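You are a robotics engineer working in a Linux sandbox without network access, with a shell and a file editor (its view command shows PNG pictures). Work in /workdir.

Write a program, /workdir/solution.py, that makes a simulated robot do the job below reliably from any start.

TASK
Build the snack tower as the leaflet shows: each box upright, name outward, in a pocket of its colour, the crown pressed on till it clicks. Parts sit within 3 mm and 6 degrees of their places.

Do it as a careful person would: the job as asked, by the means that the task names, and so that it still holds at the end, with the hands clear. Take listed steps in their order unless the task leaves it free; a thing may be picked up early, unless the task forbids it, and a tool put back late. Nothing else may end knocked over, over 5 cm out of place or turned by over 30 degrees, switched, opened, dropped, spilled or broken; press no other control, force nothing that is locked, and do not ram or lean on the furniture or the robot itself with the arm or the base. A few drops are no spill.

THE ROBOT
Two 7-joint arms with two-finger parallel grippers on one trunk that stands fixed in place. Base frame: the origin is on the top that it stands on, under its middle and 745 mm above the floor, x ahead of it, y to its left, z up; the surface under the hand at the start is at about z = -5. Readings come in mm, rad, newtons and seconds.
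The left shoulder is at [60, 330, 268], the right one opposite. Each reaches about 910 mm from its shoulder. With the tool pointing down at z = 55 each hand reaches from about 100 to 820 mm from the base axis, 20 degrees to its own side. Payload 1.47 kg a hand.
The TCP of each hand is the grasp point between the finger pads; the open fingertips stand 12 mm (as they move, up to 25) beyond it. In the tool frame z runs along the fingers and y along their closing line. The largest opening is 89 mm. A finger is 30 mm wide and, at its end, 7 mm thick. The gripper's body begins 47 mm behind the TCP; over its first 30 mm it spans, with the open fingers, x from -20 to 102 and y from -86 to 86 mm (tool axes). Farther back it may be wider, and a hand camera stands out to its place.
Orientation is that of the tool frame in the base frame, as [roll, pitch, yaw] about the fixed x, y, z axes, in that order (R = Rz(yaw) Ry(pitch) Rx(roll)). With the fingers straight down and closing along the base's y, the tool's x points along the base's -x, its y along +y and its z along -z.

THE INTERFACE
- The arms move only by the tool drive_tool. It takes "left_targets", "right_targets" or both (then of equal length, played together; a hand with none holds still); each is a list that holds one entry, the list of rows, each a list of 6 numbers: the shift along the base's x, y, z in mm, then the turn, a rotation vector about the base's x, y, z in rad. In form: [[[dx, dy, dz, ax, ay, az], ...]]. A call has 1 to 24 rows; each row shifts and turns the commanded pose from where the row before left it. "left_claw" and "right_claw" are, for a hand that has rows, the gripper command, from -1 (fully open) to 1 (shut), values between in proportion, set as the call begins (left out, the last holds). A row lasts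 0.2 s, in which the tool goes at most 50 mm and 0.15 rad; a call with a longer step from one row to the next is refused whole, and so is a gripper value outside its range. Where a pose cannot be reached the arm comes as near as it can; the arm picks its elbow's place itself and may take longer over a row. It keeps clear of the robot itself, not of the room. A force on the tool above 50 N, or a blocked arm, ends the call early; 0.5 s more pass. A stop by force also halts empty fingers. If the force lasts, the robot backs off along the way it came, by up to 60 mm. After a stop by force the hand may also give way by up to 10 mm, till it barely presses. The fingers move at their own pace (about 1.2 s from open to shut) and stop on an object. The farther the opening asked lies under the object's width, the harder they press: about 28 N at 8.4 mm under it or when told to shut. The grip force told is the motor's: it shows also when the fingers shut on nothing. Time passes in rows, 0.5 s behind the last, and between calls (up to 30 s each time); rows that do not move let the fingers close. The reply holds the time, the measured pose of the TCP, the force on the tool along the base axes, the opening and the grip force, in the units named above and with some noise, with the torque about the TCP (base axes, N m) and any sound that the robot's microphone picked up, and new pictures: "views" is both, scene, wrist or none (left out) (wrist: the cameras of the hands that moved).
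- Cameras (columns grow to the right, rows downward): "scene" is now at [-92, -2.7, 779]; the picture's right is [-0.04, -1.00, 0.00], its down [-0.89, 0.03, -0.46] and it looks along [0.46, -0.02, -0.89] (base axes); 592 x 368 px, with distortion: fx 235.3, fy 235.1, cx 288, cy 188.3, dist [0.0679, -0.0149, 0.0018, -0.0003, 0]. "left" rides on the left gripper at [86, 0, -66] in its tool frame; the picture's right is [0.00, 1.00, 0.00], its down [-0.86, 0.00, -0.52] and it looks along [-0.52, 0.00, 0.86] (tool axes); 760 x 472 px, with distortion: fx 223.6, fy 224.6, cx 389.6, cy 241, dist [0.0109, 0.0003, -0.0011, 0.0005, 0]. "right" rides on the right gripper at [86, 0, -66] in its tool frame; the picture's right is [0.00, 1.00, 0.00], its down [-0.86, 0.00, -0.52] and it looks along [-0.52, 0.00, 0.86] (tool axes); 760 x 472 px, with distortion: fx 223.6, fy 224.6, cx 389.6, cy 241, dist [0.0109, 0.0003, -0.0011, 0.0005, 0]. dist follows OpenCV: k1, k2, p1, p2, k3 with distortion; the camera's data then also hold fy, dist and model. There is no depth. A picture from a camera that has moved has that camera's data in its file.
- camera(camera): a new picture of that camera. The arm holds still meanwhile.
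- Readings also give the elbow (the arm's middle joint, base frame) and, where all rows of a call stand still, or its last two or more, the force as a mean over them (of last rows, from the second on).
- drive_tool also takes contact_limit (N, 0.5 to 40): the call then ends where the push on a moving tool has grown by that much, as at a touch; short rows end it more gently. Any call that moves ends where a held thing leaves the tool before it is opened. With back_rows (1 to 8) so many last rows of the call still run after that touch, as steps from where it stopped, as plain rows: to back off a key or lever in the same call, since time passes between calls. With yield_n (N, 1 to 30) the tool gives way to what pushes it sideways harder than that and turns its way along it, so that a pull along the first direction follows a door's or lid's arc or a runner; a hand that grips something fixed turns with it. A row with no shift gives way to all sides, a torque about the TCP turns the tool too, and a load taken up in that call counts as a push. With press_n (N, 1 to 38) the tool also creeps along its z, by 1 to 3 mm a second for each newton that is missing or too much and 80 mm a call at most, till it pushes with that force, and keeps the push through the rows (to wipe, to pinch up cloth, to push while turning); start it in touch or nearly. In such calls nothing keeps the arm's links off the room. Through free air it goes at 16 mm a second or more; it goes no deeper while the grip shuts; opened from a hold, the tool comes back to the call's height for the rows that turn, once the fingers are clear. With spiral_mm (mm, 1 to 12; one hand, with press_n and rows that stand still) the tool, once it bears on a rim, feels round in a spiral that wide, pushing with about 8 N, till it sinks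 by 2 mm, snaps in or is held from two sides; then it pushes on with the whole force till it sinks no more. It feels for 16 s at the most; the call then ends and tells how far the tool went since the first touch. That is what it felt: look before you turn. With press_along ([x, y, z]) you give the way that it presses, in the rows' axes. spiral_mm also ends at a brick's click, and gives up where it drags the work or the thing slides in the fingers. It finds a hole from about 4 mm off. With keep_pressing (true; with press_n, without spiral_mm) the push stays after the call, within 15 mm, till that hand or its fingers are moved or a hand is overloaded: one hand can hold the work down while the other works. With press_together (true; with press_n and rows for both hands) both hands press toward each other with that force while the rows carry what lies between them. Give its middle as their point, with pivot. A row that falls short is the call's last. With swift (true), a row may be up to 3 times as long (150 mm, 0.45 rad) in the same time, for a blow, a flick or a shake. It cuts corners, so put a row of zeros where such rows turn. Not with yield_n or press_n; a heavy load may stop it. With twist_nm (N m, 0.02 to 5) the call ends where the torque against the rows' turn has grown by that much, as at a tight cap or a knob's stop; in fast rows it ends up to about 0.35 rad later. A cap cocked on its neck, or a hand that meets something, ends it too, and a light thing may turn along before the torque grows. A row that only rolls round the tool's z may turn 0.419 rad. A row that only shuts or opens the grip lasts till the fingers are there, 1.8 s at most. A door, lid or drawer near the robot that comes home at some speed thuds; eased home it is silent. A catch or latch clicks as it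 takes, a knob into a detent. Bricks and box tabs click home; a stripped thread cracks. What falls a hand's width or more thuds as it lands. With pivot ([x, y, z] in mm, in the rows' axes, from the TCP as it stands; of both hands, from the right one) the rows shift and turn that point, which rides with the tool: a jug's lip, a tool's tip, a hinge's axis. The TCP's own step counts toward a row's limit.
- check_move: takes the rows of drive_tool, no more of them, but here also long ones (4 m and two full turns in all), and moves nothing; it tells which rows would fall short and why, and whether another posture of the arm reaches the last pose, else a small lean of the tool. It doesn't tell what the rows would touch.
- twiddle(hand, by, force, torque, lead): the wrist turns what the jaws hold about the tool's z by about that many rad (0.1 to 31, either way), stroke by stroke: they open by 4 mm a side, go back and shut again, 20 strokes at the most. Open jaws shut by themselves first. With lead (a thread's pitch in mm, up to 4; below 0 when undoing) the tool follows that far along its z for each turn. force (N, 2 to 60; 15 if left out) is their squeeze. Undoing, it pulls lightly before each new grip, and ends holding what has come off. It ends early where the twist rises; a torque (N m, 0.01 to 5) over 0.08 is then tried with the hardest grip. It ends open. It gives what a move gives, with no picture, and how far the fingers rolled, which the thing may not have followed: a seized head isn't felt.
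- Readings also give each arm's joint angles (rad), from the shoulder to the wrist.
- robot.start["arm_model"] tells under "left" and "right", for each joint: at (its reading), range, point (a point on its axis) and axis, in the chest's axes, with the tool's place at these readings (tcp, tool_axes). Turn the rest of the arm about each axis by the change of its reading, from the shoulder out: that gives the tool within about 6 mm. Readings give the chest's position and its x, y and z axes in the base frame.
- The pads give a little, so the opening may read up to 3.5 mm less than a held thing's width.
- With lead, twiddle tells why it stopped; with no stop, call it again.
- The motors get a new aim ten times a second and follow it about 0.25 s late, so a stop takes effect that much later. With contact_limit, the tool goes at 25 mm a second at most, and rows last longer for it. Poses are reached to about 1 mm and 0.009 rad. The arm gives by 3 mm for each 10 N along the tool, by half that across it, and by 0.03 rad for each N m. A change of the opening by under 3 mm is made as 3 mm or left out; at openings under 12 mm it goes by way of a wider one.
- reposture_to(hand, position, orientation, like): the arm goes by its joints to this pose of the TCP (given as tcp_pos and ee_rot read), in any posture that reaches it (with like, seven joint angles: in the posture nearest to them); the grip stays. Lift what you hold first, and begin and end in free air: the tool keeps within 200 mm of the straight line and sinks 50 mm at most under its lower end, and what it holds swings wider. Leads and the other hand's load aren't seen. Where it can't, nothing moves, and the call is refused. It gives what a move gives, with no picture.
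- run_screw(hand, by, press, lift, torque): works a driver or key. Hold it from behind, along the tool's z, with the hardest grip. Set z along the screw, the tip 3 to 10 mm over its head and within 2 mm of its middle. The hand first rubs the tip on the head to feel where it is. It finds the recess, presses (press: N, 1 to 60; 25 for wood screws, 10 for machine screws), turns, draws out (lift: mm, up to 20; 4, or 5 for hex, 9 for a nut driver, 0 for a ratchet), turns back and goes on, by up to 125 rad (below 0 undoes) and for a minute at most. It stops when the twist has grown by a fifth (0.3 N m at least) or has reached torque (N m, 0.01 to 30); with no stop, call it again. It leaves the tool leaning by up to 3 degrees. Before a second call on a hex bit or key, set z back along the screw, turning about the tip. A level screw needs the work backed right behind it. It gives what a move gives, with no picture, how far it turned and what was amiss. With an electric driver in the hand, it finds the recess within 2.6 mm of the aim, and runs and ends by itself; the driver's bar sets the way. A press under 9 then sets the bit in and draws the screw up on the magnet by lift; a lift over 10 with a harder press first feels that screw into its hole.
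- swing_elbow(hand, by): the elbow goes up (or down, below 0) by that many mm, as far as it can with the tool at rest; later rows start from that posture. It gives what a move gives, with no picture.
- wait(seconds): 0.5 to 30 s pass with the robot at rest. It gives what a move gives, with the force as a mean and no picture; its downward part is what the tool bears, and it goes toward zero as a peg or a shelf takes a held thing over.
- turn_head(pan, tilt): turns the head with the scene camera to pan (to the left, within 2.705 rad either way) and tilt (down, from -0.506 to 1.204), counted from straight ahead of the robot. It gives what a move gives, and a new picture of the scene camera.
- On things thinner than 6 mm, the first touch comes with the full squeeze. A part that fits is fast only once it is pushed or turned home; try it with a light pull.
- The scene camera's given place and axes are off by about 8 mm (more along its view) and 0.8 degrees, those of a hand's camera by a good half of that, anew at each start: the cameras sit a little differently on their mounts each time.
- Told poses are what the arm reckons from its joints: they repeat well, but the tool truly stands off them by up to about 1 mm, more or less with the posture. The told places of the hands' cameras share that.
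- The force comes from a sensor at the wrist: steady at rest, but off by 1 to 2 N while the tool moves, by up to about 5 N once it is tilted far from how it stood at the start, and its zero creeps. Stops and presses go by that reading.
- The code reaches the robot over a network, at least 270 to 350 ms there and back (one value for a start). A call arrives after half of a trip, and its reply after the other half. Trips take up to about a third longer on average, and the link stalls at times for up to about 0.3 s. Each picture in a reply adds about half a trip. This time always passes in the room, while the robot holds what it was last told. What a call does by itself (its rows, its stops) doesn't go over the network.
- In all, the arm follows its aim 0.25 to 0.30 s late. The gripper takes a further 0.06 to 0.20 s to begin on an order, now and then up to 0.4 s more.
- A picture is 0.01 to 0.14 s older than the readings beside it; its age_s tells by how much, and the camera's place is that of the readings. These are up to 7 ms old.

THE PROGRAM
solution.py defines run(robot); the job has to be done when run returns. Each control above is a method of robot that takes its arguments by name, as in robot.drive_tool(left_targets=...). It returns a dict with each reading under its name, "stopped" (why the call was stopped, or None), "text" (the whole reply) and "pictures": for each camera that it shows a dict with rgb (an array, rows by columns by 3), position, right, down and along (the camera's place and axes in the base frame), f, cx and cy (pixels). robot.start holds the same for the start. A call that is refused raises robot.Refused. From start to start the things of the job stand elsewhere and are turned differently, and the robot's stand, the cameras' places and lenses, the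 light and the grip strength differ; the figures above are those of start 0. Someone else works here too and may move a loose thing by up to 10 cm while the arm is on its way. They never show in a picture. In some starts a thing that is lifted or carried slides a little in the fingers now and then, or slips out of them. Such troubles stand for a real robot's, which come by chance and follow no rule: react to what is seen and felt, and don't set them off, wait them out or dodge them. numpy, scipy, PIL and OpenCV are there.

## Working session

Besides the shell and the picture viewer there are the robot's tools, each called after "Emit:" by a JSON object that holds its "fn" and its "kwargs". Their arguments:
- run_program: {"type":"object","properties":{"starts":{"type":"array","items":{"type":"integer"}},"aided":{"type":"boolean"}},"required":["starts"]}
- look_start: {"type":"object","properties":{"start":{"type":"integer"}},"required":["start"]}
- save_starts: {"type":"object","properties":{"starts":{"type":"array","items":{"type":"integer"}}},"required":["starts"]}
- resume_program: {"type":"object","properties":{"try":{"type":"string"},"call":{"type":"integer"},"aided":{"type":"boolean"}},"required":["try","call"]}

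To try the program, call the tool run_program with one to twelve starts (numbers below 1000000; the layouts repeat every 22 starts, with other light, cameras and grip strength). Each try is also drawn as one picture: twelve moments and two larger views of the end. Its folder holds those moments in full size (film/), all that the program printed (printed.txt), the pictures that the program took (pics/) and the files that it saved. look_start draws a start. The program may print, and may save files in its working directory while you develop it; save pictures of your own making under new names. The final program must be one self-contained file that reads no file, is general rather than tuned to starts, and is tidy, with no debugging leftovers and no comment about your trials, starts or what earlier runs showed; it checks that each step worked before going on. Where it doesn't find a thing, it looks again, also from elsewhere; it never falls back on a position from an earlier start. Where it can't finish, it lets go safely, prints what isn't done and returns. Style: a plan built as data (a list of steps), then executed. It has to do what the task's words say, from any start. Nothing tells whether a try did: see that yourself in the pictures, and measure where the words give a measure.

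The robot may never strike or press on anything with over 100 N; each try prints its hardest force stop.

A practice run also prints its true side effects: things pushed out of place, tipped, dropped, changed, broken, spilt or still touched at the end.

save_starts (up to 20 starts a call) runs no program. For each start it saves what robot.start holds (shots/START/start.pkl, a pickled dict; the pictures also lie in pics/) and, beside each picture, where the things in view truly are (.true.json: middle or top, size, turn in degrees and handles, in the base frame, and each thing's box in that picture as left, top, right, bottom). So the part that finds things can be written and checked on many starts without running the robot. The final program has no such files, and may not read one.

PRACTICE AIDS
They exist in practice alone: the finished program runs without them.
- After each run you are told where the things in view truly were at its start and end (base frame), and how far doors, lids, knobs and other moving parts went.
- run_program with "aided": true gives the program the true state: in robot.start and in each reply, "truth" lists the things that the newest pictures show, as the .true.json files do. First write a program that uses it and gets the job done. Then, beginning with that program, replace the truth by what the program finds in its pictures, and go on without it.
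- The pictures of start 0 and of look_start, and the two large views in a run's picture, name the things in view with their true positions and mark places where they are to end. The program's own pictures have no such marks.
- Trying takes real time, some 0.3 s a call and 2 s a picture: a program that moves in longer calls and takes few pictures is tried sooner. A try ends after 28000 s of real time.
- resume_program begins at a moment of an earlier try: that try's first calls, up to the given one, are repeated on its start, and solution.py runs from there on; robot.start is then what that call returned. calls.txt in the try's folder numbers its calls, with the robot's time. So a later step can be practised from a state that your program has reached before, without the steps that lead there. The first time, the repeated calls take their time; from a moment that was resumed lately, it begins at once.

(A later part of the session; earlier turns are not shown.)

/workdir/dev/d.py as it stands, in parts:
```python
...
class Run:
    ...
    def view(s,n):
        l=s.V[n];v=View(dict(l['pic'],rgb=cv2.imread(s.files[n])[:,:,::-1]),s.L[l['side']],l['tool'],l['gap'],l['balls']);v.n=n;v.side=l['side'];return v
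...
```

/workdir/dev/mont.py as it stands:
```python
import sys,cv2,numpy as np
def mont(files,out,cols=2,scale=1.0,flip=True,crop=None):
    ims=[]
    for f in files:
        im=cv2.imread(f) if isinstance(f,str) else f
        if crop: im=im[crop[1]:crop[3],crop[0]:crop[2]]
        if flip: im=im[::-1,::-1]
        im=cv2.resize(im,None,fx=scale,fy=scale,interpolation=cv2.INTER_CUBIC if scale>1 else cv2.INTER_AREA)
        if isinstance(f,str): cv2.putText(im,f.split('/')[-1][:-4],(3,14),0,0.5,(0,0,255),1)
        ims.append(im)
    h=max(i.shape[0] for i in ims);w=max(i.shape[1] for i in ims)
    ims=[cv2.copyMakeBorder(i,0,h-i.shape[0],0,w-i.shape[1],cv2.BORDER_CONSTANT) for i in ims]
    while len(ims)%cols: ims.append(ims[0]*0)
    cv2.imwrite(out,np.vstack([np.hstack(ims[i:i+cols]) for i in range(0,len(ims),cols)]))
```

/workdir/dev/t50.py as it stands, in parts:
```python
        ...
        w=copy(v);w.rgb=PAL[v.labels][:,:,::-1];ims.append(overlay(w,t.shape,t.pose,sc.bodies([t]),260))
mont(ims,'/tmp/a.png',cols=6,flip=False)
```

Emit:
{"fn": "run_program", "kwargs": {"starts": [0,1,2,3,5,6,8,12,13,14,17,21], "aided": true}}

```text
start 0: the program ran to its end; ended at 1473 s after 732 calls; force stops 0; side effects: none; picture: runs/027_start0/film.png
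truly, at the start (base frame, mm): tower base middle [293.0, 7.0, 10.0], turned -77.0 degrees; tower drum middle [428.0, 194.0, 43.0], turned 77.0 degrees; upper tier middle [506.0, -117.0, 36.0], turned -77.0 degrees; wafer snack box middle [213.0, 163.0, 33.0], turned -170.0 degrees; cracker snack box middle [269.0, 173.0, 33.0], turned 111.0 degrees; wafer snack box middle [126.0, 27.0, 33.0], turned -55.0 degrees; cracker snack box middle [169.0, 228.0, 33.0], turned 25.0 degrees; wafer snack box middle [179.0, 298.0, 33.0], turned -112.0 degrees; cracker snack box middle [369.0, 402.0, 33.0], turned 99.0 degrees; wafer snack box middle [459.0, 1.0, 33.0], turned -64.0 degrees; cracker snack box middle [110.0, 81.0, 33.0], turned 32.0 degrees; coconut snack box middle [69.0, 198.0, 26.0], turned -138.0 degrees; coconut snack box middle [253.0, 347.0, 26.0], turned -79.0 degrees; coconut snack box middle [424.0, 342.0, 26.0], turned -135.0 degrees; coconut snack box middle [256.0, 233.0, 26.0], turned 179.0 degrees; large ribbon hoop middle [336.0, -205.0, 14.0], turned -77.0 degrees
truly, at the end (base frame, mm): tower base middle [293.0, 7.0, 10.0], turned -77.0 degrees; tower drum middle [293.0, 7.0, 57.0], turned -167.0 degrees; upper tier middle [293.0, 7.0, 129.0], turned -166.0 degrees; wafer snack box middle [213.0, 163.0, 33.0], turned -170.0 degrees; cracker snack box middle [269.0, 173.0, 33.0], turned 111.0 degrees; wafer snack box middle [126.0, 27.0, 33.0], turned -55.0 degrees; cracker snack box middle [169.0, 228.0, 33.0], turned 25.0 degrees; wafer snack box middle [179.0, 298.0, 33.0], turned -112.0 degrees; cracker snack box middle [369.0, 402.0, 33.0], turned 99.0 degrees; wafer snack box middle [459.0, 1.0, 33.0], turned -64.0 degrees; cracker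 snack box middle [110.0, 81.0, 33.0], turned 32.0 degrees; coconut snack box middle [69.0, 198.0, 26.0], turned -138.0 degrees; coconut snack box middle [253.0, 347.0, 26.0], turned -79.0 degrees; coconut snack box middle [424.0, 342.0, 26.0], turned -135.0 degrees; coconut snack box middle [256.0, 233.0, 26.0], turned 179.0 degrees; large ribbon hoop middle [372.0, -226.0, 14.0], turned 90.0 degrees
fit drum: the drum slipped out of the hand x1 | fit tier: the tier slipped out of the hand x1 | fit crown: the crown slipped out of the hand x1 | fit crown: the crown does not come to sit right x5
Not done: fit crown, press crown, fit topper, centre topper,
END real 1547 cpu 200 sim 1472 calls 732 pics 196

start 1: the program ran to its end; ended at 583 s after 260 calls; force stops 0; side effects: none; picture: runs/027_start1/film.png
truly, at the start (base frame, mm): tower base middle [321.0, -371.0, 9.0], turned -89.0 degrees; tower drum middle [500.0, 43.0, 41.0], turned 19.0 degrees; upper tier middle [507.0, -568.0, 35.0], turned -83.0 degrees; wafer snack box middle [374.0, -224.0, 31.0], turned 47.0 degrees; cracker snack box middle [283.0, -79.0, 31.0], turned 32.0 degrees; wafer snack box middle [333.0, -146.0, 31.0], turned 179.0 degrees; cracker snack box middle [312.0, -201.0, 31.0], turned -24.0 degrees; wafer snack box middle [485.0, -248.0, 31.0], turned -102.0 degrees; cracker snack box middle [193.0, -134.0, 31.0], turned -124.0 degrees; wafer snack box middle [551.0, -365.0, 31.0], turned 1.0 degrees; cracker snack box middle [500.0, -33.0, 31.0], turned 175.0 degrees; coconut snack box middle [270.0, -19.0, 25.0], turned 118.0 degrees; coconut snack box middle [225.0, -241.0, 25.0], turned -22.0 degrees; coconut snack box middle [457.0, -184.0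, 25.0], turned 46.0 degrees; coconut snack box middle [368.0, -91.0, 25.0], turned -135.0 degrees; large ribbon hoop middle [157.0, -613.0, 13.0], turned 109.0 degrees
truly, at the end (base frame, mm): tower base middle [321.0, -371.0, 9.0], turned -89.0 degrees; tower drum middle [321.0, -371.0, 55.0], turned 1.0 degrees; upper tier middle [321.0, -371.0, 128.0], turned -89.0 degrees; wafer snack box middle [374.0, -224.0, 31.0], turned 47.0 degrees; cracker snack box middle [283.0, -79.0, 31.0], turned 32.0 degrees; wafer snack box middle [333.0, -146.0, 31.0], turned 179.0 degrees; cracker snack box middle [312.0, -201.0, 31.0], turned -24.0 degrees; wafer snack box middle [485.0, -248.0, 31.0], turned -102.0 degrees; cracker snack box middle [193.0, -134.0, 31.0], turned -124.0 degrees; wafer snack box middle [67.0, -154.0, 31.0], turned -135.0 degrees; cracker snack box middle [500.0, -33.0, 31.0], turned 175.0 degrees; coconut snack box middle [270.0, -19.0, 25.0], turned 118.0 degrees; coconut snack box middle [225.0, -241.0, 25.0], turned -22.0 degrees; coconut snack box middle [457.0, -184.0, 25.0], turned 46.0 degrees; coconut snack box middle [368.0, -91.0, 25.0], turned -135.0 degrees; large ribbon hoop middle [157.0, -613.0, 13.0], turned 109.0 degrees
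fit crown: the crown slipped out of the hand x1 | fit crown: the hand missed the crown x1 | fit topper: the topper slipped out of the hand x1 | fit topper: a part is no longer where it was x3 | fit topper: no hand can get at the part x1 | fit topper: the hand missed the topper x1
Not done: fit topper, centre topper, inspect crown
END real 735 cpu 89 sim 582 calls 260 pics 74

start 2: the program ran to its end; ended at 705 s after 335 calls; force stops 0; side effects: none; picture: runs/027_start2/film.png
truly, at the start (base frame, mm): tower base middle [390.0, -300.0, 10.0], turned 108.0 degrees; tower drum middle [352.0, 26.0, 42.0], turned -148.0 degrees; upper tier middle [504.0, -502.0, 36.0], turned -109.0 degrees; wafer snack box middle [310.0, -139.0, 32.0], turned -44.0 degrees; cracker snack box middle [184.0, -266.0, 32.0], turned 57.0 degrees; wafer snack box middle [497.0, -137.0, 32.0], turned -12.0 degrees; cracker snack box middle [187.0, -170.0, 32.0], turned -164.0 degrees; wafer snack box middle [274.0, -83.0, 32.0], turned 108.0 degrees; cracker snack box middle [513.0, -28.0, 32.0], turned 68.0 degrees; wafer snack box middle [559.0, -247.0, 32.0], turned 51.0 degrees; cracker snack box middle [123.0, 2.0, 32.0], turned -18.0 degrees; coconut snack box middle [200.0, -35.0, 26.0], turned 146.0 degrees; coconut snack box middle [522.0, 51.0, 26.0], turned 144.0 degrees; coconut snack box middle [364.0, -99.0, 26.0], turned -128.0 degrees; coconut snack box middle [549.0, -164.0, 26.0], turned -81.0 degrees; large ribbon hoop middle [157.0, -530.0, 14.0], turned 125.0 degrees
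truly, at the end (base frame, mm): tower base middle [390.0, -300.0, 10.0], turned 108.0 degrees; tower drum middle [390.0, -300.0, 56.0], turned -162.0 degrees; upper tier middle [390.0, -300.0, 129.0], turned -162.0 degrees; wafer snack box middle [272.0, -190.0, 32.0], turned 0.0 degrees; cracker snack box middle [184.0, -266.0, 32.0], turned 57.0 degrees; wafer snack box middle [69.0, -142.0, 32.0], turned 0.0 degrees; cracker snack box middle [187.0, -170.0, 32.0], turned -164.0 degrees; wafer snack box middle [274.0, -83.0, 32.0], turned 108.0 degrees; cracker snack box middle [513.0, -28.0, 32.0], turned 68.0 degrees; wafer snack box middle [442.0, 36.0, 32.0], turned 0.0 degrees; cracker snack box middle [123.0, 2.0, 32.0], turned -18.0 degrees; coconut snack box middle [200.0, -35.0, 26.0], turned 146.0 degrees; coconut snack box middle [522.0, 51.0, 26.0], turned 144.0 degrees; coconut snack box middle [344.0, -10.0, 26.0], turned 0.0 degrees; coconut snack box middle [106.0, 134.0, 26.0], turned 0.0 degrees; large ribbon hoop middle [157.0, -530.0, 14.0], turned 125.0 degrees
fit crown: the crown slipped out of the hand x1 | fit topper: a part is no longer where it was x4 | fit topper: the topper slipped out of the hand x1 | fit topper: no hand can get at the part x1
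Not done: fit topper, centre topper, inspect crown
END real 883 cpu 85 sim 704 calls 335 pics 93

start 3: the program ran to its end; ended at 635 s after 292 calls; force stops 0; side effects: none; picture: runs/027_start3/film.png
truly, at the start (base frame, mm): tower base middle [273.0, -114.0, 6.0], turned -100.0 degrees; tower drum middle [448.0, -119.0, 38.0], turned -143.0 degrees; upper tier middle [486.0, -310.0, 31.0], turned -90.0 degrees; wafer snack box middle [346.0, 82.0, 28.0], turned -92.0 degrees; cracker snack box middle [236.0, 95.0, 28.0], turned 113.0 degrees; wafer snack box middle [277.0, 162.0, 28.0], turned -61.0 degrees; cracker snack box middle [492.0, 213.0, 28.0], turned 101.0 degrees; wafer snack box middle [345.0, 169.0, 28.0], turned -45.0 degrees; cracker snack box middle [294.0, 34.0, 28.0], turned -31.0 degrees; wafer snack box middle [411.0, -194.0, 28.0], turned -90.0 degrees; cracker snack box middle [479.0, -5.0, 28.0], turned 58.0 degrees; coconut snack box middle [315.0, 263.0, 21.0], turned -154.0 degrees; coconut snack box middle [179.0, 131.0, 21.0], turned 164.0 degrees; coconut snack box middle [242.0, 263.0, 21.0], turned 30.0 degrees; coconut snack box middle [431.0, 197.0, 21.0], turned -99.0 degrees; large ribbon hoop middle [260.0, -328.0, 9.0], turned -93.0 degrees
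truly, at the end (base frame, mm): tower base middle [273.0, -114.0, 6.0], turned -100.0 degrees; tower drum middle [273.0, -114.0, 52.0], turned -10.0 degrees; upper tier middle [273.0, -114.0, 124.0], turned -10.0 degrees; wafer snack box middle [68.0, 121.0, 28.0], turned 0.0 degrees; cracker snack box middle [236.0, 95.0, 28.0], turned 113.0 degrees; wafer snack box middle [277.0, 162.0, 28.0], turned -61.0 degrees; cracker snack box middle [163.0, 26.0, 28.0], turned 0.0 degrees; wafer snack box middle [488.0, -143.0, 28.0], turned 45.0 degrees; cracker snack box middle [294.0, 34.0, 28.0], turned -31.0 degrees; wafer snack box middle [411.0, -194.0, 28.0], turned -90.0 degrees; cracker snack box middle [465.0, -70.0, 28.0], turned 0.0 degrees; coconut snack box middle [315.0, 263.0, 21.0], turned -154.0 degrees; coconut snack box middle [179.0, 131.0, 21.0], turned 164.0 degrees; coconut snack box middle [242.0, 263.0, 21.0], turned 30.0 degrees; coconut snack box middle [77.0, -131.0, 21.0], turned 0.0 degrees; large ribbon hoop middle [260.0, -328.0, 9.0], turned -93.0 degrees
fit topper: the topper slipped out of the hand x1 | fit topper: a part is no longer where it was x2 | fit topper: the topper stands otherwise than it did x2 | fit topper: no hand can get at the part x1
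Not done: fit topper, centre topper, inspect crown
END real 827 cpu 86 sim 635 calls 292 pics 78

start 5: the program ran to its end; ended at 591 s after 254 calls; force stops 0; side effects: none; picture: runs/027_start5/film.png
truly, at the start (base frame, mm): tower base middle [326.0, -403.0, 7.0], turned 5.0 degrees; tower drum middle [466.0, -353.0, 39.0], turned 178.0 degrees; upper tier middle [541.0, -558.0, 33.0], turned -84.0 degrees; cracker snack box middle [544.0, -44.0, 29.0], turned -35.0 degrees; wafer snack box middle [532.0, -290.0, 29.0], turned -31.0 degrees; cracker snack box middle [154.0, -67.0, 29.0], turned 129.0 degrees; wafer snack box middle [332.0, -87.0, 29.0], turned 76.0 degrees; cracker snack box middle [168.0, -244.0, 29.0], turned 127.0 degrees; wafer snack box middle [274.0, -80.0, 29.0], turned 26.0 degrees; cracker snack box middle [471.0, -193.0, 29.0], turned 15.0 degrees; coconut snack box middle [285.0, -256.0, 23.0], turned 114.0 degrees; coconut snack box middle [382.0, -203.0, 23.0], turned 46.0 degrees; coconut snack box middle [471.0, -258.0, 23.0], turned 97.0 degrees; coconut snack box middle [112.0, -169.0, 23.0], turned -45.0 degrees; large ribbon hoop middle [314.0, -610.0, 11.0], turned -82.0 degrees; small ribbon hoop middle [526.0, -707.0, 6.0], turned -78.0 degrees
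truly, at the end (base frame, mm): tower base middle [322.0, -405.0, 7.0], turned 6.0 degrees; tower drum middle [322.0, -405.0, 53.0], turned 5.0 degrees; upper tier middle [323.0, -405.0, 126.0], turned -174.0 degrees; wafer snack box middle [151.0, -473.0, 29.0], turned -110.0 degrees; cracker snack box middle [544.0, -44.0, 29.0], turned -35.0 degrees; wafer snack box middle [532.0, -290.0, 29.0], turned -31.0 degrees; cracker snack box middle [154.0, -67.0, 29.0], turned 129.0 degrees; wafer snack box middle [332.0, -87.0, 29.0], turned 76.0 degrees; cracker snack box middle [168.0, -244.0, 29.0], turned 127.0 degrees; wafer snack box middle [274.0, -80.0, 29.0], turned 26.0 degrees; cracker snack box middle [471.0, -193.0, 29.0], turned 15.0 degrees; coconut snack box middle [285.0, -256.0, 23.0], turned 114.0 degrees; coconut snack box middle [382.0, -203.0, 23.0], turned 46.0 degrees; coconut snack box middle [471.0, -258.0, 23.0], turned 97.0 degrees; coconut snack box middle [112.0, -169.0, 23.0], turned -45.0 degrees; large ribbon hoop middle [314.0, -610.0, 11.0], turned -82.0 degrees
fit tier: the tier slipped out of the hand x1 | fit crown: the crown slipped out of the hand x1 | fit topper: a part is no longer where it was x2 | fit topper: the topper slipped out of the hand x1 | fit topper: the topper is nowhere to be seen x1 | fit topper: the topper stands otherwise than it did x1 | fit topper: the hand missed the topper x1
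Not done: fit topper, centre topper, inspect crown
END real 754 cpu 89 sim 590 calls 254 pics 74

start 6: the program ran to its end; ended at 776 s after 283 calls; force stops 0; side effects: tw crown on the floor; picture: runs/027_start6/film.png
truly, at the start (base frame, mm): tower base middle [326.0, -225.0, 14.0], turned -85.0 degrees; tower drum middle [426.0, -63.0, 47.0], turned 81.0 degrees; upper tier middle [383.0, -398.0, 40.0], turned -175.0 degrees; wafer snack box middle [189.0, -174.0, 36.0], turned 164.0 degrees; cracker snack box middle [474.0, 122.0, 36.0], turned 84.0 degrees; wafer snack box middle [181.0, -232.0, 36.0], turned 16.0 degrees; cracker snack box middle [490.0, -300.0, 36.0], turned 59.0 degrees; wafer snack box middle [113.0, -175.0, 36.0], turned 45.0 degrees; cracker snack box middle [342.0, -73.0, 36.0], turned 26.0 degrees; wafer snack box middle [250.0, -49.0, 36.0], turned 36.0 degrees; cracker snack box middle [472.0, -217.0, 36.0], turned 27.0 degrees; coconut snack box middle [110.0, -16.0, 30.0], turned 167.0 degrees; coconut snack box middle [206.0, 72.0, 30.0], turned 48.0 degrees; coconut snack box middle [367.0, 118.0, 30.0], turned -179.0 degrees; coconut snack box middle [333.0, 2.0, 30.0], turned -134.0 degrees; large ribbon hoop middle [212.0, -446.0, 18.0], turned 3.0 degrees
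truly, at the end (base frame, mm): tower base middle [326.0, -225.0, 14.0], turned -85.0 degrees; tower drum middle [326.0, -225.0, 61.0], turned -174.0 degrees; upper tier middle [327.0, -225.0, 133.0], turned -84.0 degrees; wafer snack box middle [189.0, -174.0, 36.0], turned 164.0 degrees; cracker snack box middle [474.0, 122.0, 36.0], turned 84.0 degrees; wafer snack box middle [181.0, -232.0, 36.0], turned 16.0 degrees; cracker snack box middle [490.0, -300.0, 36.0], turned 59.0 degrees; wafer snack box middle [113.0, -175.0, 36.0], turned 45.0 degrees; cracker snack box middle [342.0, -73.0, 36.0], turned 26.0 degrees; wafer snack box middle [250.0, -49.0, 36.0], turned 36.0 degrees; cracker snack box middle [472.0, -217.0, 36.0], turned 27.0 degrees; coconut snack box middle [110.0, -16.0, 30.0], turned 167.0 degrees; coconut snack box middle [206.0, 72.0, 30.0], turned 48.0 degrees; coconut snack box middle [367.0, 118.0, 30.0], turned -179.0 degrees; coconut snack box middle [333.0, 2.0, 30.0], turned -134.0 degrees; large ribbon hoop middle [212.0, -446.0, 18.0], turned 3.0 degrees
fit drum: the drum slipped out of the hand x2 | fit crown: the crown slipped out of the hand x1 | fit crown: the crown is nowhere to be seen x3 | fit crown: no hand can get at the part x2
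Not done: fit crown, press crown, fit topper, centre topper,
END real 940 cpu 135 sim 776 calls 283 pics 99

start 8: the program ran to its end; ended at 703 s after 337 calls; force stops 0; side effects: none; picture: runs/027_start8/film.png
truly, at the start (base frame, mm): tower base middle [273.0, -227.0, 14.0], turned -102.0 degrees; tower drum middle [421.0, 80.0, 46.0], turned 52.0 degrees; upper tier middle [430.0, -446.0, 40.0], turned -99.0 degrees; wafer snack box middle [142.0, -58.0, 36.0], turned 124.0 degrees; cracker snack box middle [495.0, 105.0, 36.0], turned -106.0 degrees; wafer snack box middle [153.0, -128.0, 36.0], turned 107.0 degrees; cracker snack box middle [125.0, 14.0, 36.0], turned -173.0 degrees; wafer snack box middle [431.0, -312.0, 36.0], turned -148.0 degrees; cracker snack box middle [412.0, -201.0, 36.0], turned 60.0 degrees; wafer snack box middle [423.0, -33.0, 36.0], turned 53.0 degrees; cracker snack box middle [220.0, -77.0, 36.0], turned 37.0 degrees; coconut snack box middle [265.0, 9.0, 30.0], turned 67.0 degrees; coconut snack box middle [219.0, 42.0, 30.0], turned 55.0 degrees; coconut snack box middle [416.0, -108.0, 30.0], turned 43.0 degrees; coconut snack box middle [202.0, 186.0, 30.0], turned -127.0 degrees; large ribbon hoop middle [209.0, -453.0, 18.0], turned -98.0 degrees
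truly, at the end (base frame, mm): tower base middle [273.0, -227.0, 14.0], turned -102.0 degrees; tower drum middle [273.0, -227.0, 60.0], turned -103.0 degrees; upper tier middle [273.0, -227.0, 133.0], turned 77.0 degrees; wafer snack box middle [142.0, -58.0, 36.0], turned 124.0 degrees; cracker snack box middle [495.0, 105.0, 36.0], turned -106.0 degrees; wafer snack box middle [153.0, -128.0, 36.0], turned 107.0 degrees; cracker snack box middle [125.0, 14.0, 36.0], turned -173.0 degrees; wafer snack box middle [523.0, -247.0, 20.0], turned -14.0 degrees; cracker snack box middle [412.0, -201.0, 36.0], turned 60.0 degrees; wafer snack box middle [423.0, -33.0, 36.0], turned 53.0 degrees; cracker snack box middle [220.0, -77.0, 36.0], turned 37.0 degrees; coconut snack box middle [265.0, 9.0, 30.0], turned 67.0 degrees; coconut snack box middle [219.0, 42.0, 30.0], turned 55.0 degrees; coconut snack box middle [416.0, -108.0, 30.0], turned 43.0 degrees; coconut snack box middle [202.0, 186.0, 30.0], turned -127.0 degrees; large ribbon hoop middle [209.0, -453.0, 18.0], turned -98.0 degrees
fit tier: the tier slipped out of the hand x1 | fit tier: the tier is nowhere to be seen x1 | fit crown: the crown slipped out of the hand x1 | fit crown: the crown stands otherwise than it did x3 | fit crown: the crown does not go down x2
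Not done: fit crown, press crown, fit topper, centre topper,
END real 949 cpu 101 sim 702 calls 337 pics 98

start 12: the program ran to its end; ended at 467 s after 196 calls; force stops 0; side effects: none; picture: runs/027_start12/film.png
truly, at the start (base frame, mm): tower base middle [296.0, -307.0, 10.0], turned -87.0 degrees; tower drum middle [484.0, -147.0, 43.0], turned -22.0 degrees; upper tier middle [505.0, -460.0, 36.0], turned -88.0 degrees; wafer snack box middle [458.0, -338.0, 32.0], turned -178.0 degrees; cracker snack box middle [168.0, -172.0, 32.0], turned -2.0 degrees; wafer snack box middle [145.0, -245.0, 32.0], turned 11.0 degrees; cracker snack box middle [433.0, 102.0, 32.0], turned 173.0 degrees; wafer snack box middle [256.0, -56.0, 32.0], turned -13.0 degrees; cracker snack box middle [513.0, -288.0, 32.0], turned -115.0 degrees; wafer snack box middle [357.0, -62.0, 32.0], turned 99.0 degrees; cracker snack box middle [95.0, -36.0, 32.0], turned -138.0 degrees; coconut snack box middle [291.0, 22.0, 26.0], turned -146.0 degrees; coconut snack box middle [95.0, -198.0, 26.0], turned 116.0 degrees; coconut snack box middle [360.0, -134.0, 26.0], turned 104.0 degrees; coconut snack box middle [301.0, -130.0, 26.0], turned 177.0 degrees; large ribbon hoop middle [286.0, -516.0, 14.0], turned 87.0 degrees
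truly, at the end (base frame, mm): tower base middle [296.0, -307.0, 10.0], turned -87.0 degrees; tower drum middle [297.0, -307.0, 57.0], turned -177.0 degrees; upper tier middle [297.0, -307.0, 129.0], turned 4.0 degrees; wafer snack box middle [458.0, -338.0, 32.0], turned -178.0 degrees; cracker snack box middle [168.0, -172.0, 32.0], turned -2.0 degrees; wafer snack box middle [145.0, -245.0, 32.0], turned 11.0 degrees; cracker snack box middle [433.0, 102.0, 32.0], turned 173.0 degrees; wafer snack box middle [256.0, -56.0, 32.0], turned -13.0 degrees; cracker snack box middle [513.0, -288.0, 32.0], turned -115.0 degrees; wafer snack box middle [357.0, -62.0, 32.0], turned 99.0 degrees; cracker snack box middle [95.0, -36.0, 32.0], turned -138.0 degrees; coconut snack box middle [291.0, 22.0, 26.0], turned -146.0 degrees; coconut snack box middle [95.0, -198.0, 26.0], turned 116.0 degrees; coconut snack box middle [360.0, -134.0, 26.0], turned 104.0 degrees; coconut snack box middle [301.0, -130.0, 26.0], turned 177.0 degrees; large ribbon hoop middle [287.0, -516.0, 14.0], turned 87.0 degrees
fit crown: the crown slipped out of the hand x1 | fit topper: the topper slipped out of the hand x1
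The tower is built.
END real 691 cpu 70 sim 466 calls 194 pics 58

start 13: the program ran to its end; ended at 654 s after 281 calls; force stops 0; side effects: none; picture: runs/027_start13/film.png
truly, at the start (base frame, mm): tower base middle [342.0, -83.0, 15.0], turned -92.0 degrees; tower drum middle [423.0, 197.0, 47.0], turned -21.0 degrees; upper tier middle [475.0, -290.0, 41.0], turned -89.0 degrees; wafer snack box middle [534.0, -88.0, 37.0], turned -72.0 degrees; cracker snack box middle [314.0, 208.0, 37.0], turned -10.0 degrees; wafer snack box middle [210.0, -28.0, 37.0], turned 65.0 degrees; cracker snack box middle [526.0, 108.0, 37.0], turned -176.0 degrees; wafer snack box middle [96.0, 128.0, 37.0], turned 170.0 degrees; cracker snack box middle [260.0, 105.0, 37.0], turned -160.0 degrees; wafer snack box middle [344.0, 93.0, 37.0], turned 25.0 degrees; cracker snack box middle [195.0, 151.0, 37.0], turned -79.0 degrees; coconut snack box middle [233.0, 212.0, 31.0], turned -17.0 degrees; coconut snack box middle [402.0, 88.0, 31.0], turned 117.0 degrees; coconut snack box middle [439.0, 271.0, 31.0], turned -70.0 degrees; coconut snack box middle [551.0, 247.0, 31.0], turned 114.0 degrees; large ribbon hoop middle [248.0, -325.0, 19.0], turned -79.0 degrees
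truly, at the end (base frame, mm): tower base middle [340.0, -87.0, 15.0], turned -92.0 degrees; tower drum middle [340.0, -87.0, 61.0], turned 88.0 degrees; upper tier middle [340.0, -87.0, 134.0], turned 178.0 degrees; wafer snack box middle [534.0, -88.0, 37.0], turned -72.0 degrees; cracker snack box middle [314.0, 208.0, 37.0], turned -10.0 degrees; wafer snack box middle [210.0, -28.0, 37.0], turned 65.0 degrees; cracker snack box middle [526.0, 108.0, 37.0], turned -176.0 degrees; wafer snack box middle [96.0, 128.0, 37.0], turned 170.0 degrees; cracker snack box middle [260.0, 105.0, 37.0], turned -160.0 degrees; wafer snack box middle [344.0, 93.0, 37.0], turned 25.0 degrees; cracker snack box middle [195.0, 151.0, 37.0], turned -79.0 degrees; coconut snack box middle [233.0, 212.0, 31.0], turned -17.0 degrees; coconut snack box middle [402.0, 88.0, 31.0], turned 117.0 degrees; coconut snack box middle [439.0, 271.0, 31.0], turned -70.0 degrees; coconut snack box middle [551.0, 247.0, 31.0], turned 114.0 degrees; large ribbon hoop middle [248.0, -325.0, 19.0], turned -79.0 degrees
fit drum: the drum slipped out of the hand x1 | fit crown: the crown slipped out of the hand x1 | fit topper: the topper slipped out of the hand x1 | fit topper: the topper stands otherwise than it did x1 | fit topper: a part is no longer where it was x4
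Not done: fit topper, centre topper, inspect crown
END real 837 cpu 96 sim 654 calls 278 pics 72

start 14: the program ran to its end; ended at 808 s after 320 calls; force stops 0; side effects: none; picture: runs/027_start14/film.png
truly, at the start (base frame, mm): tower base middle [298.0, -273.0, 7.0], turned -100.0 degrees; tower drum middle [422.0, 49.0, 39.0], turned 113.0 degrees; upper tier middle [439.0, -486.0, 33.0], turned -96.0 degrees; wafer snack box middle [463.0, -234.0, 29.0], turned -100.0 degrees; cracker snack box middle [303.0, -129.0, 29.0], turned -25.0 degrees; wafer snack box middle [340.0, -44.0, 29.0], turned -123.0 degrees; cracker snack box middle [79.0, -184.0, 29.0], turned 67.0 degrees; wafer snack box middle [117.0, 43.0, 29.0], turned 60.0 degrees; cracker snack box middle [243.0, 82.0, 29.0], turned -11.0 degrees; wafer snack box middle [171.0, 124.0, 29.0], turned -11.0 degrees; cracker snack box middle [146.0, -64.0, 29.0], turned 122.0 degrees; coconut snack box middle [210.0, 29.0, 23.0], turned 158.0 degrees; coconut snack box middle [165.0, -152.0, 23.0], turned -84.0 degrees; coconut snack box middle [346.0, 78.0, 23.0], turned 8.0 degrees; coconut snack box middle [397.0, -110.0, 23.0], turned 6.0 degrees; large ribbon hoop middle [211.0, -523.0, 11.0], turned -121.0 degrees
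truly, at the end (base frame, mm): tower base middle [297.0, -272.0, 7.0], turned -99.0 degrees; tower drum middle [297.0, -272.0, 53.0], turned -99.0 degrees; upper tier middle [297.0, -272.0, 126.0], turned -100.0 degrees; wafer snack box middle [463.0, -234.0, 29.0], turned -100.0 degrees; cracker snack box middle [303.0, -129.0, 29.0], turned -25.0 degrees; wafer snack box middle [340.0, -44.0, 29.0], turned -123.0 degrees; cracker snack box middle [79.0, -184.0, 29.0], turned 67.0 degrees; wafer snack box middle [117.0, 43.0, 29.0], turned 60.0 degrees; cracker snack box middle [243.0, 82.0, 29.0], turned -11.0 degrees; wafer snack box middle [171.0, 124.0, 29.0], turned -11.0 degrees; cracker snack box middle [146.0, -64.0, 29.0], turned 122.0 degrees; coconut snack box middle [210.0, 29.0, 23.0], turned 158.0 degrees; coconut snack box middle [165.0, -152.0, 23.0], turned -84.0 degrees; coconut snack box middle [346.0, 78.0, 23.0], turned 8.0 degrees; coconut snack box middle [397.0, -110.0, 23.0], turned 6.0 degrees; large ribbon hoop middle [211.0, -523.0, 11.0], turned -121.0 degrees
fit tier: the tier slipped out of the hand x1 | fit crown: the crown slipped out of the hand x1 | fit topper: the topper slipped out of the hand x1 | fit topper: the topper is nowhere to be seen x5
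Not done: fit topper, centre topper, inspect crown
END real 964 cpu 137 sim 808 calls 320 pics 105

start 17: the program ran to its end; ended at 812 s after 363 calls; force stops 0; side effects: none; picture: runs/027_start17/film.png
truly, at the start (base frame, mm): tower base middle [318.0, -302.0, 9.0], turned 107.0 degrees; tower drum middle [496.0, -271.0, 42.0], turned 2.0 degrees; upper tier middle [573.0, -414.0, 35.0], turned -75.0 degrees; wafer snack box middle [477.0, -145.0, 31.0], turned -121.0 degrees; cracker snack box middle [416.0, -84.0, 31.0], turned -89.0 degrees; wafer snack box middle [286.0, -16.0, 31.0], turned -51.0 degrees; cracker snack box middle [91.0, 75.0, 31.0], turned 171.0 degrees; wafer snack box middle [242.0, 36.0, 31.0], turned 44.0 degrees; cracker snack box middle [470.0, -44.0, 31.0], turned 67.0 degrees; wafer snack box middle [68.0, -103.0, 31.0], turned -122.0 degrees; cracker snack box middle [531.0, -196.0, 31.0], turned 19.0 degrees; coconut snack box middle [142.0, -187.0, 25.0], turned -103.0 degrees; coconut snack box middle [262.0, -108.0, 25.0], turned 80.0 degrees; coconut snack box middle [543.0, -121.0, 25.0], turned -139.0 degrees; coconut snack box middle [329.0, -121.0, 25.0], turned -90.0 degrees; large ribbon hoop middle [405.0, -530.0, 13.0], turned -78.0 degrees
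truly, at the end (base frame, mm): tower base middle [318.0, -302.0, 9.0], turned 107.0 degrees; tower drum middle [319.0, -303.0, 56.0], turned 17.0 degrees; upper tier middle [319.0, -303.0, 128.0], turned 17.0 degrees; wafer snack box middle [308.0, -58.0, 31.0], turned 0.0 degrees; cracker snack box middle [164.0, 37.0, 31.0], turned 0.0 degrees; wafer snack box middle [309.0, 73.0, 31.0], turned 135.0 degrees; cracker snack box middle [91.0, 75.0, 31.0], turned 171.0 degrees; wafer snack box middle [242.0, 36.0, 31.0], turned 44.0 degrees; cracker snack box middle [501.0, -46.0, 31.0], turned 0.0 degrees; wafer snack box middle [68.0, -103.0, 31.0], turned -122.0 degrees; cracker snack box middle [237.0, -142.0, 31.0], turned 0.0 degrees; coconut snack box middle [142.0, -187.0, 25.0], turned -103.0 degrees; coconut snack box middle [55.0, -191.0, 25.0], turned 45.0 degrees; coconut snack box middle [163.0, -263.0, 25.0], turned 45.0 degrees; coconut snack box middle [164.0, -46.0, 25.0], turned 0.0 degrees; large ribbon hoop middle [406.0, -527.0, 13.0], turned -77.0 degrees
fit crown: the crown slipped out of the hand x1 | fit topper: the topper slipped out of the hand x1 | fit topper: no hand can get at the part x5
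Not done: fit topper, centre topper, inspect crown
END real 985 cpu 99 sim 811 calls 363 pics 100

start 21: the program ran to its end; ended at 519 s after 235 calls; force stops 0; side effects: none; picture: runs/027_start21/film.png
truly, at the start (base frame, mm): tower base middle [332.0, -25.0, 12.0], turned -83.0 degrees; tower drum middle [309.0, 151.0, 45.0], turned 61.0 degrees; upper tier middle [482.0, -203.0, 38.0], turned -79.0 degrees; wafer snack box middle [99.0, 12.0, 34.0], turned -5.0 degrees; cracker snack box middle [447.0, 149.0, 34.0], turned 178.0 degrees; wafer snack box middle [379.0, 321.0, 34.0], turned -100.0 degrees; cracker snack box middle [268.0, 234.0, 34.0], turned -86.0 degrees; wafer snack box middle [466.0, -10.0, 34.0], turned 118.0 degrees; cracker snack box middle [193.0, 30.0, 34.0], turned 102.0 degrees; wafer snack box middle [473.0, 73.0, 34.0], turned 98.0 degrees; cracker snack box middle [58.0, 134.0, 34.0], turned -166.0 degrees; coconut snack box middle [236.0, 152.0, 28.0], turned 106.0 degrees; coconut snack box middle [382.0, 259.0, 28.0], turned 27.0 degrees; coconut snack box middle [481.0, 342.0, 28.0], turned -63.0 degrees; coconut snack box middle [313.0, 353.0, 28.0], turned -5.0 degrees; large ribbon hoop middle [241.0, -278.0, 16.0], turned -141.0 degrees
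truly, at the end (base frame, mm): tower base middle [332.0, -25.0, 12.0], turned -83.0 degrees; tower drum middle [332.0, -25.0, 59.0], turned -173.0 degrees; upper tier middle [332.0, -25.0, 131.0], turned -83.0 degrees; wafer snack box middle [99.0, 12.0, 34.0], turned -5.0 degrees; cracker snack box middle [447.0, 149.0, 34.0], turned 178.0 degrees; wafer snack box middle [379.0, 321.0, 34.0], turned -100.0 degrees; cracker snack box middle [268.0, 234.0, 34.0], turned -86.0 degrees; wafer snack box middle [466.0, -10.0, 34.0], turned 118.0 degrees; cracker snack box middle [193.0, 30.0, 34.0], turned 102.0 degrees; wafer snack box middle [473.0, 73.0, 34.0], turned 98.0 degrees; cracker snack box middle [58.0, 134.0, 34.0], turned -166.0 degrees; coconut snack box middle [236.0, 152.0, 28.0], turned 106.0 degrees; coconut snack box middle [382.0, 259.0, 28.0], turned 27.0 degrees; coconut snack box middle [481.0, 342.0, 28.0], turned -63.0 degrees; coconut snack box middle [313.0, 353.0, 28.0], turned -5.0 degrees; large ribbon hoop middle [241.0, -278.0, 16.0], turned -141.0 degrees
fit crown: the crown slipped out of the hand x1 | fit topper: the topper slipped out of the hand x1 | fit topper: the topper stands otherwise than it did x2 | fit topper: the hand missed the topper x1 | fit topper: no hand can get at the part x1 | fit topper: a part is no longer where it was x1
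Not done: fit topper, centre topper, inspect crown
END real 734 cpu 81 sim 519 calls 235 pics 67
```

```bash
cd /workdir; for s in 1 2 3 5 13 14 17 21; do echo "== $s"; awk '/STEP.*fit topper/{f=1} f' runs/027_start$s/trace.txt | grep -v "POSTURE\|box\|stopped\|feel\|held gap 1[67]\|held gap 4[01]" | cut -c1-135 | sed 's/array//; s/  */ /g; s/fit topper: //' | head -19; done
```

```text
== 1
STEP call 164 t377 fit topper
MOVE call 164 t377 topper right 0 c0 w5 g0 lean 2/0 [ 528.4 -142.1 5.1] [ 321.1 -371.5 172.8]
 track topper [47] OK m1.42 q0.27 s1.26 w7 n38 [ 0. -0.5 -0. 0.5 0.1 -0. ]
 track topper [48] OK m1.83 q0.92 s1.28 w24 n38 [ 0. 0.4 0. -0.4 -0. 0. ]
 held gap 5.2 F 26.7 [ 0.1 0. -0.3 0. 0. 0. ]
 DROP call 174 topper [ 433.8 -305.6 242.2] [-13.7 -12. 8.4]
 call 175 drive_tool None thud
!! the topper slipped out of the hand
 track holder [49, 50, 51] OK m1.62 q1.15 s0.92 w2592 n190 [-0.1 -0.1 0. 0. 0. -0.2]
 SEARCH topper [49, 50, 51] (([ 528.3, -142.4, 5. ]), 'up', [-0.01, -0.01, 1.0], None, np.True_)
MOVE call 182 t411 topper right 0 c0 w5 g0 lean 1/0 [ 528.3 -142.4 5. ] [ 321.1 -371.5 172.8]
 track topper [52] OK m0.31 q-0.40 s0.55 w3 n37 [ 0.8 0.1 0.1 0. -2.3 -0.1]
 track topper [53] LOST m0.28 q0.05 s0.25 w12 n37 [ 0.1 0.1 -0. 0.4 -0.1 0.1]
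!! a part is no longer where it was
 track holder [54, 55] OK m1.75 q1.16 s1.05 w3854 n191 [ 0. -0.4 0.1 0. -0. -0.5]
 SEARCH topper [54, 55] (([ 528.4, -142.5, 4.9]), 'up', [0.0, -0.06, 1.0], None, np.True_)
MOVE call 197 t445 topper right 0 c0 w5 g0 lean 3/0 [ 528.4 -142.5 4.9] [ 321.1 -371.5 172.8]
 track topper [56] OK m0.50 q-0.22 s0.63 w1 n31 [ 0.6 -0.1 0.1 -0.5 -1.9 -0.7]
 track topper [57] LOST m-0.12 q-0.65 s0.27 w24 n29 [ 0.1 0.5 -0. 0.8 -0.2 0.1]
== 2
STEP call 154 t336 fit topper
MOVE call 154 t336 topper right 0 c0 w5 g0 lean 2/0 [445.6 -63.5 5.9] [ 390.7 -300.2 173.8]
 track topper [43] OK m1.06 q-0.27 s1.22 w6 n31 [ 0.3 -1. 0. -0. -1. 0.3]
 track topper [44] LOST m0.67 q-0.94 s1.24 w155 n27 [-0.1 -0.3 -0. 0.2 0.2 -0. ]
!! a part is no longer where it was
 track holder [45, 46, 47] OK m1.72 q1.18 s1.01 w6244 n296 [-1.8 -0.9 -0.3 0. -0. -0. ]
 SEARCH topper [45, 46, 47] (([443.9, -61.6, 6.2]), 'up', [-0.0, 0.02, 1.0], None, np.True_)
MOVE call 168 t361 topper right 0 c0 w5 g0 lean 1/0 [443.9 -61.6 6.2] [ 390.7 -300.2 173.8]
 track topper [48] OK m0.74 q-0.61 s1.11 w26 n29 [ 0.1 -0.1 0. -0.1 -0.2 0.1]
 track topper [49] LOST m0.75 q-0.87 s1.27 w187 n27 [ 0. -0.1 0. 0.1 -0.2 0. ]
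!! a part is no longer where it was
 track holder [50, 51, 52] OK m1.78 q1.19 s1.06 w4901 n307 [ 0.4 0.2 0.2 0. -0. -0.3]
 SEARCH topper [50, 51, 52] (([444.4, -61.6, 5.9]), 'up', [-0.0, 0.03, 1.0], None, np.True_)
MOVE call 182 t390 topper right 0 c0 w5 g0 lean 2/0 [444.4 -61.6 5.9] [ 390.7 -300.2 173.8]
 track topper [53] OK m0.84 q-0.74 s1.29 w44 n29 [-0.1 -1. -0. 0.8 -0.2 -0. ]
 track topper [54] LOST m0.59 q-1.04 s1.21 w162 n27 [ 0.1 0.5 0. -0.4 0. -0. ]
!! a part is no longer where it was
 track holder [55, 56, 57] OK m1.75 q1.19 s1.04 w6151 n295 [ 0.1 -0.5 0.4 0. -0. 0.5]
 SEARCH topper [55, 56, 57] (([444.4, -61.7, 5.5]), 'up', [0.0, 0.04, 1.0], None, np.True_)
== 3
STEP call 139 t336 fit topper
MOVE call 139 t336 topper left 0 c0 w5 g0 lean 3/0 [477. 98.6 1.5] [ 272.6 -113.1 169.5]
 track topper [39] OK m0.97 q-0.34 s1.17 w2 n37 [-0.2 -1. -0.1 0.1 0.7 -0.3]
 track topper [40] OK m0.71 q-0.37 s0.93 w10 n38 [ 0.1 -1.7 -0. -1.3 -0.3 0.3]
 held gap 5.2 F 26.4 [-0.3 0. -0.1 0. 0. 0. ]
 DROP call 148 topper [474.5 99.3 116.7] [0. 0. 5.]
!! the topper slipped out of the hand
 track holder [41, 42] OK m1.68 q1.10 s1.02 w3651 n210 [ 1.3 1.8 -0.1 0. 0. 0.5]
 SEARCH topper [41, 42] (([473.6, 99.5, 1.5]), 'up', [-0.02, 0.01, 1.0], None, np.True_)
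MOVE call 154 t364 topper left 0 c0 w5 g0 lean 1/0 [473.6 99.5 1.5] [ 272.6 -113.1 169.5]
 track topper [43] OK m0.28 q-1.18 s0.98 w9 n38 [ 0. -1. -0. -2.3 -0.1 0.1]
 track topper [44] LOST m0.21 q-0.39 s0.44 w10 n38 [-0.1 -0.7 -0. -1. 0.2 -0.1]
!! a part is no longer where it was
 track holder [45, 46] OK m1.58 q0.99 s0.99 w3590 n210 [-0.2 0.3 0.3 0. -0. 0.6]
 SEARCH topper [45, 46] (([474. , 99.5, 1.2]), 'up', [-0.04, 0.03, 1.0], None, np.True_)
MOVE call 166 t387 topper left 0 c0 w5 g0 lean 3/0 [474. 99.5 1.2] [ 272.6 -113.1 169.5]
 track topper [47] OK m-0.71 q-2.34 s0.69 w27 n54 [ 0.4 -1.4 0. -5.5 -1.6 -0.3]
!! the topper stands otherwise than it did
!! no hand can get at the part
== 5
STEP call 164 t396 fit topper
MOVE call 164 t396 topper right 0 c0 w5 g0 lean 2/0 [ 518.8 -116.4 3.1] [ 321.9 -404.9 171.4]
 track topper [47] OK m0.88 q-0.48 s1.17 w3 n36 [ 0.1 -0.5 -0. -0.1 -0.1 0. ]
 track topper [48] LOST m0.68 q-0.78 s1.15 w103 n29 [-0.1 -0.1 -0. 0.3 -0.1 -0. ]
!! a part is no longer where it was
 track holder [49, 50] OK m1.75 q1.16 s1.05 w3988 n192 [-0.2 -0.4 -0. -0. 0. 0.1]
 SEARCH topper [49, 50] (([ 518.2, -116.8, 3.1]), 'up', [0.0, 0.03, 1.0], None, np.True_)
MOVE call 176 t418 topper right 0 c0 w5 g0 lean 2/0 [ 518.2 -116.8 3.1] [ 321.9 -404.9 171.4]
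 track topper [51] OK m1.26 q-0.04 s1.29 w0 n31 [-0. -0.7 -0. 0.2 -0. 0. ]
 track topper [52] OK m0.73 q-0.99 s1.32 w77 n29 [ 0. 0.4 0. -0. -0. -0. ]
 held gap 5.1 F 26.3 [-0.1 0. -0.2 0. 0. 0. ]
 DROP call 187 topper [ 415.8 -347.2 252.7] [-14.1 -12.3 7. ]
 call 188 drive_tool None thud
!! the topper slipped out of the hand
 track holder [53, 54, 55] OK m1.58 q1.09 s0.92 w2255 n237 [-0.3 0.1 0.7 -0. 0. -0.8]
 SEARCH topper [53, 54, 55] None
 SEARCH topper [56, 57, 58, 59, 60, 61, 62, 63] None
!! the topper is nowhere to be seen
 track holder [64, 65, 66] OK m1.75 q1.14 s1.06 w1041 n102 [-0.4 1.7 2.3 0. -0. -0.5]
== 13
STEP call 189 t463 fit topper
MOVE call 189 t463 topper left 0 c0 w5 g0 lean 3/0 [537.1 51.9 11.3] [340.7 -87. 179.6]
 track topper [49] OK m0.39 q-1.11 s1.06 w10 n38 [ 0.2 -0.1 0. 0.2 -0.7 0.2]
 track topper [50] OK m1.16 q0.05 s1.13 w23 n38 [-0.2 0.1 -0. 0.1 0.4 -0. ]
 held gap 5.3 F 26.7 [ 0.3 0. -0.9 0. 0. 0. ]
 DROP call 199 topper [502.5 8.3 165.1] [-11.3 -12. 11.4]
 call 200 drive_tool None thud
!! the topper slipped out of the hand
 track holder [51, 52] OK m1.59 q1.12 s0.92 w2535 n210 [0.2 0.8 0.6 0. 0. 0.8]
 SEARCH topper [51, 52] (([535.6, 51.8, 10.7]), 'up', [0.01, 0.0, 1.0], None, np.True_)
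MOVE call 208 t504 topper left 0 c0 w5 g0 lean 0/0 [535.6 51.8 10.7] [340.7 -87. 179.6]
 track topper [53] OK m-0.03 q-0.91 s0.51 w19 n39 [-1.5 -1.1 -0.2 -2.6 4.5 0.1]
!! the topper stands otherwise than it did
MOVE call 216 t522 topper left 0 c0 w5 g0 lean 5/0 [536. 53.7 10.9] [340.7 -87. 179.6]
 track topper [54] LOST m0.22 q-0.26 s0.37 w8 n37 [-1.3 0.7 -0.2 0.7 3.7 -0.6]
!! a part is no longer where it was
 track holder [55, 56] OK m1.56 q1.11 s0.89 w3412 n180 [-0.2 0.4 -0.7 -0. 0. -0.3]
 SEARCH topper [55, 56] None
 SEARCH topper [57, 58, 59, 60, 61, 62, 63, 64] (([536.7, 51.3, 11.4]), 'up', [0.01, -0.03, 1.0], None, np.True_)
== 14
STEP call 167 t388 fit topper
MOVE call 167 t388 topper right 0 c0 w5 g0 lean 2/0 [405.5 -53.5 3.3] [ 296.3 -272. 170.6]
 track topper [48] OK m0.58 q-0.87 s1.11 w6 n38 [ 0.2 0.9 0.1 -0.6 -0.9 0.2]
 track topper [49] OK m0.63 q-0.51 s0.93 w5 n37 [-0.4 -1. -0.1 0.5 1.1 -0.4]
 held gap 5.2 F 26.5 [-0.1 0. -0. 0. 0. 0. ]
 DROP call 177 topper [ 401.3 -100.7 161.7] [ -2.8 -14.8 13.1]
 call 178 drive_tool None thud
!! the topper slipped out of the hand
 track base [52] OK m1.06 q-0.17 s1.16 w1087 n59 [-0.2 -0.2 0.8 0. 0. 0.1]
 track holder [50, 51, 52] OK m1.25 q0.97 s0.67 w4341 n235 [0.4 0. 0.1 0. 0. 0.9]
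 SEARCH topper [50, 51, 52] None
 SEARCH topper [53, 54, 55, 56, 57, 58, 59, 60] None
!! the topper is nowhere to be seen
 track holder [61, 62, 63] OK m1.43 q0.99 s0.83 w4179 n186 [ 0. -0.9 0.3 0. -0. 1.3]
 SEARCH topper [61, 62, 63] None
 SEARCH topper [64, 65, 66, 67, 68, 69, 70, 71] None
!! the topper is nowhere to be seen
 track holder [72, 73, 74] OK m1.43 q1.00 s0.83 w4868 n227 [ 0.1 -0. -1. 0. -0. 1.7]
 SEARCH topper [72, 73, 74] None
== 17
STEP call 151 t341 fit topper
MOVE call 151 t341 topper right 0 c0 w5 g0 lean 2/0 [394.8 43.2 5.6] [ 317.8 -302.6 173.2]
 track topper [43] OK m0.61 q-0.63 s0.99 w4 n37 [-0.1 1. -0. -0.7 0.2 0.1]
 track topper [44] OK m1.21 q-0.06 s1.25 w1 n29 [-0.1 -0.1 -0. -0.3 0.2 0.1]
 held gap 5.2 F 26.4 [-0.2 0. -0.1 0. 0. 0. ]
 DROP call 161 topper [ 394. -215.2 260.9] [ -9.4 -16.4 6.7]
 call 162 drive_tool None thud
!! the topper slipped out of the hand
 track holder [45, 46, 47] OK m1.75 q1.19 s1.04 w1375 n150 [-1.7 0.2 0.3 0. 0. 0.1]
 SEARCH topper [45, 46, 47] (([ 337.4, -105.7, -3.5]), 'up', [-0.04, -1.0, -0.02], None, np.True_)
!! no hand can get at the part
 track holder [73, 74, 75] OK m1.62 q1.17 s0.92 w3866 n227 [ 0.2 -0.6 -0.3 -0. 0. -0.4]
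 SEARCH topper [73, 74, 75] (([ 331.4, -239.3, -10.5]), 'up', [0.04, -0.99, 0.12], None, np.True_)
!! no hand can get at the part
 track holder [76, 77, 78] OK m1.66 q1.09 s1.01 w1570 n261 [-0.5 0.8 1. 0. 0. 0.3]
 SEARCH topper [76, 77, 78] (([ 332.8, -239.5, -9.5]), 'up', [-0.05, -0.99, 0.1], None, np.True_)
!! no hand can get at the part
 track holder [79, 80, 81] OK m1.73 q1.15 s1.04 w1926 n256 [ 0.2 0.3 -0.4 -0. 0. 0.4]
 SEARCH topper [79, 80, 81] (([ 332.4, -239.4, -11.2]), 'up', [-0.05, -0.99, 0.13], None, np.True_)
== 21
STEP call 157 t360 fit topper
MOVE call 157 t360 topper left 0 c0 w5 g0 lean 2/0 [500.9 246.9 7.9] [332. -24.6 175. ]
 track topper [44] OK m0.80 q-0.52 s1.11 w8 n38 [ 0.1 -0.6 -0. 0.5 -0.3 0. ]
 track topper [45] OK m1.67 q0.77 s1.20 w17 n38 [ 0. -0.1 -0. 0.3 0.1 -0.1]
 held gap 5.2 F 26.7 [-0.5 0. 0. 0. 0. 0. ]
 DROP call 167 topper [458.2 103.2 198.7] [ -9.1 -15.4 9. ]
 call 168 drive_tool None thud
!! the topper slipped out of the hand
 track holder [46, 47, 48] OK m1.72 q1.15 s1.03 w3463 n286 [-0.3 0.2 0.2 0. -0. -0.3]
 SEARCH topper [46, 47, 48] None
 SEARCH topper [49, 50, 51, 52, 53, 54, 55, 56] (([500.1, 246.7, 7.3]), 'up', [-0.01, 0.01, 1.0], None, np.True_)
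MOVE call 193 t441 topper left 0 c0 w5 g0 lean 1/0 [500.1 246.7 7.3] [332. -24.6 175. ]
 track topper [57] OK m0.58 q-0.25 s0.73 w2 n35 [ 1.2 0.3 0.1 0.4 -3.4 0.1]
!! the topper stands otherwise than it did
MOVE call 200 t456 topper left 0 c0 w5 g0 lean 3/0 [500. 245.5 7.2] [332. -24.6 175. ]
 track topper [58] OK m0.61 q-0.36 s0.83 w3 n37 [ 0.8 -0.4 0. 0.1 -2.3 0.1]
 track topper [59] OK m-0.11 q-1.20 s0.61 w10 n36 [-0.2 0.2 -0. 0.3 0.7 0.2]
!! the hand missed the topper
 track holder [60, 61] OK m1.74 q1.15 s1.06 w3642 n194 [-0.1 0.5 -0.8 0. 0. -0.3]
```

```bash
cd /workdir/dev; cat > t53.py <<'E'
from d import *
ims=[]
for s,n in ((1,49),(3,41),(5,53),(13,51),(14,50),(21,46)):
    R=Run(f'027_start{s}');v=R.view(n);im=v.rgb[::-1,::-1,::-1][60:400,130:630].copy();cv2.putText(im,f'{s} {n}',(3,14),0,.5,(0,0,255),1);ims.append(im)
mont(ims,'/tmp/a.png',cols=3,flip=False)
E
python t53.py
```

```text
(no output)
```

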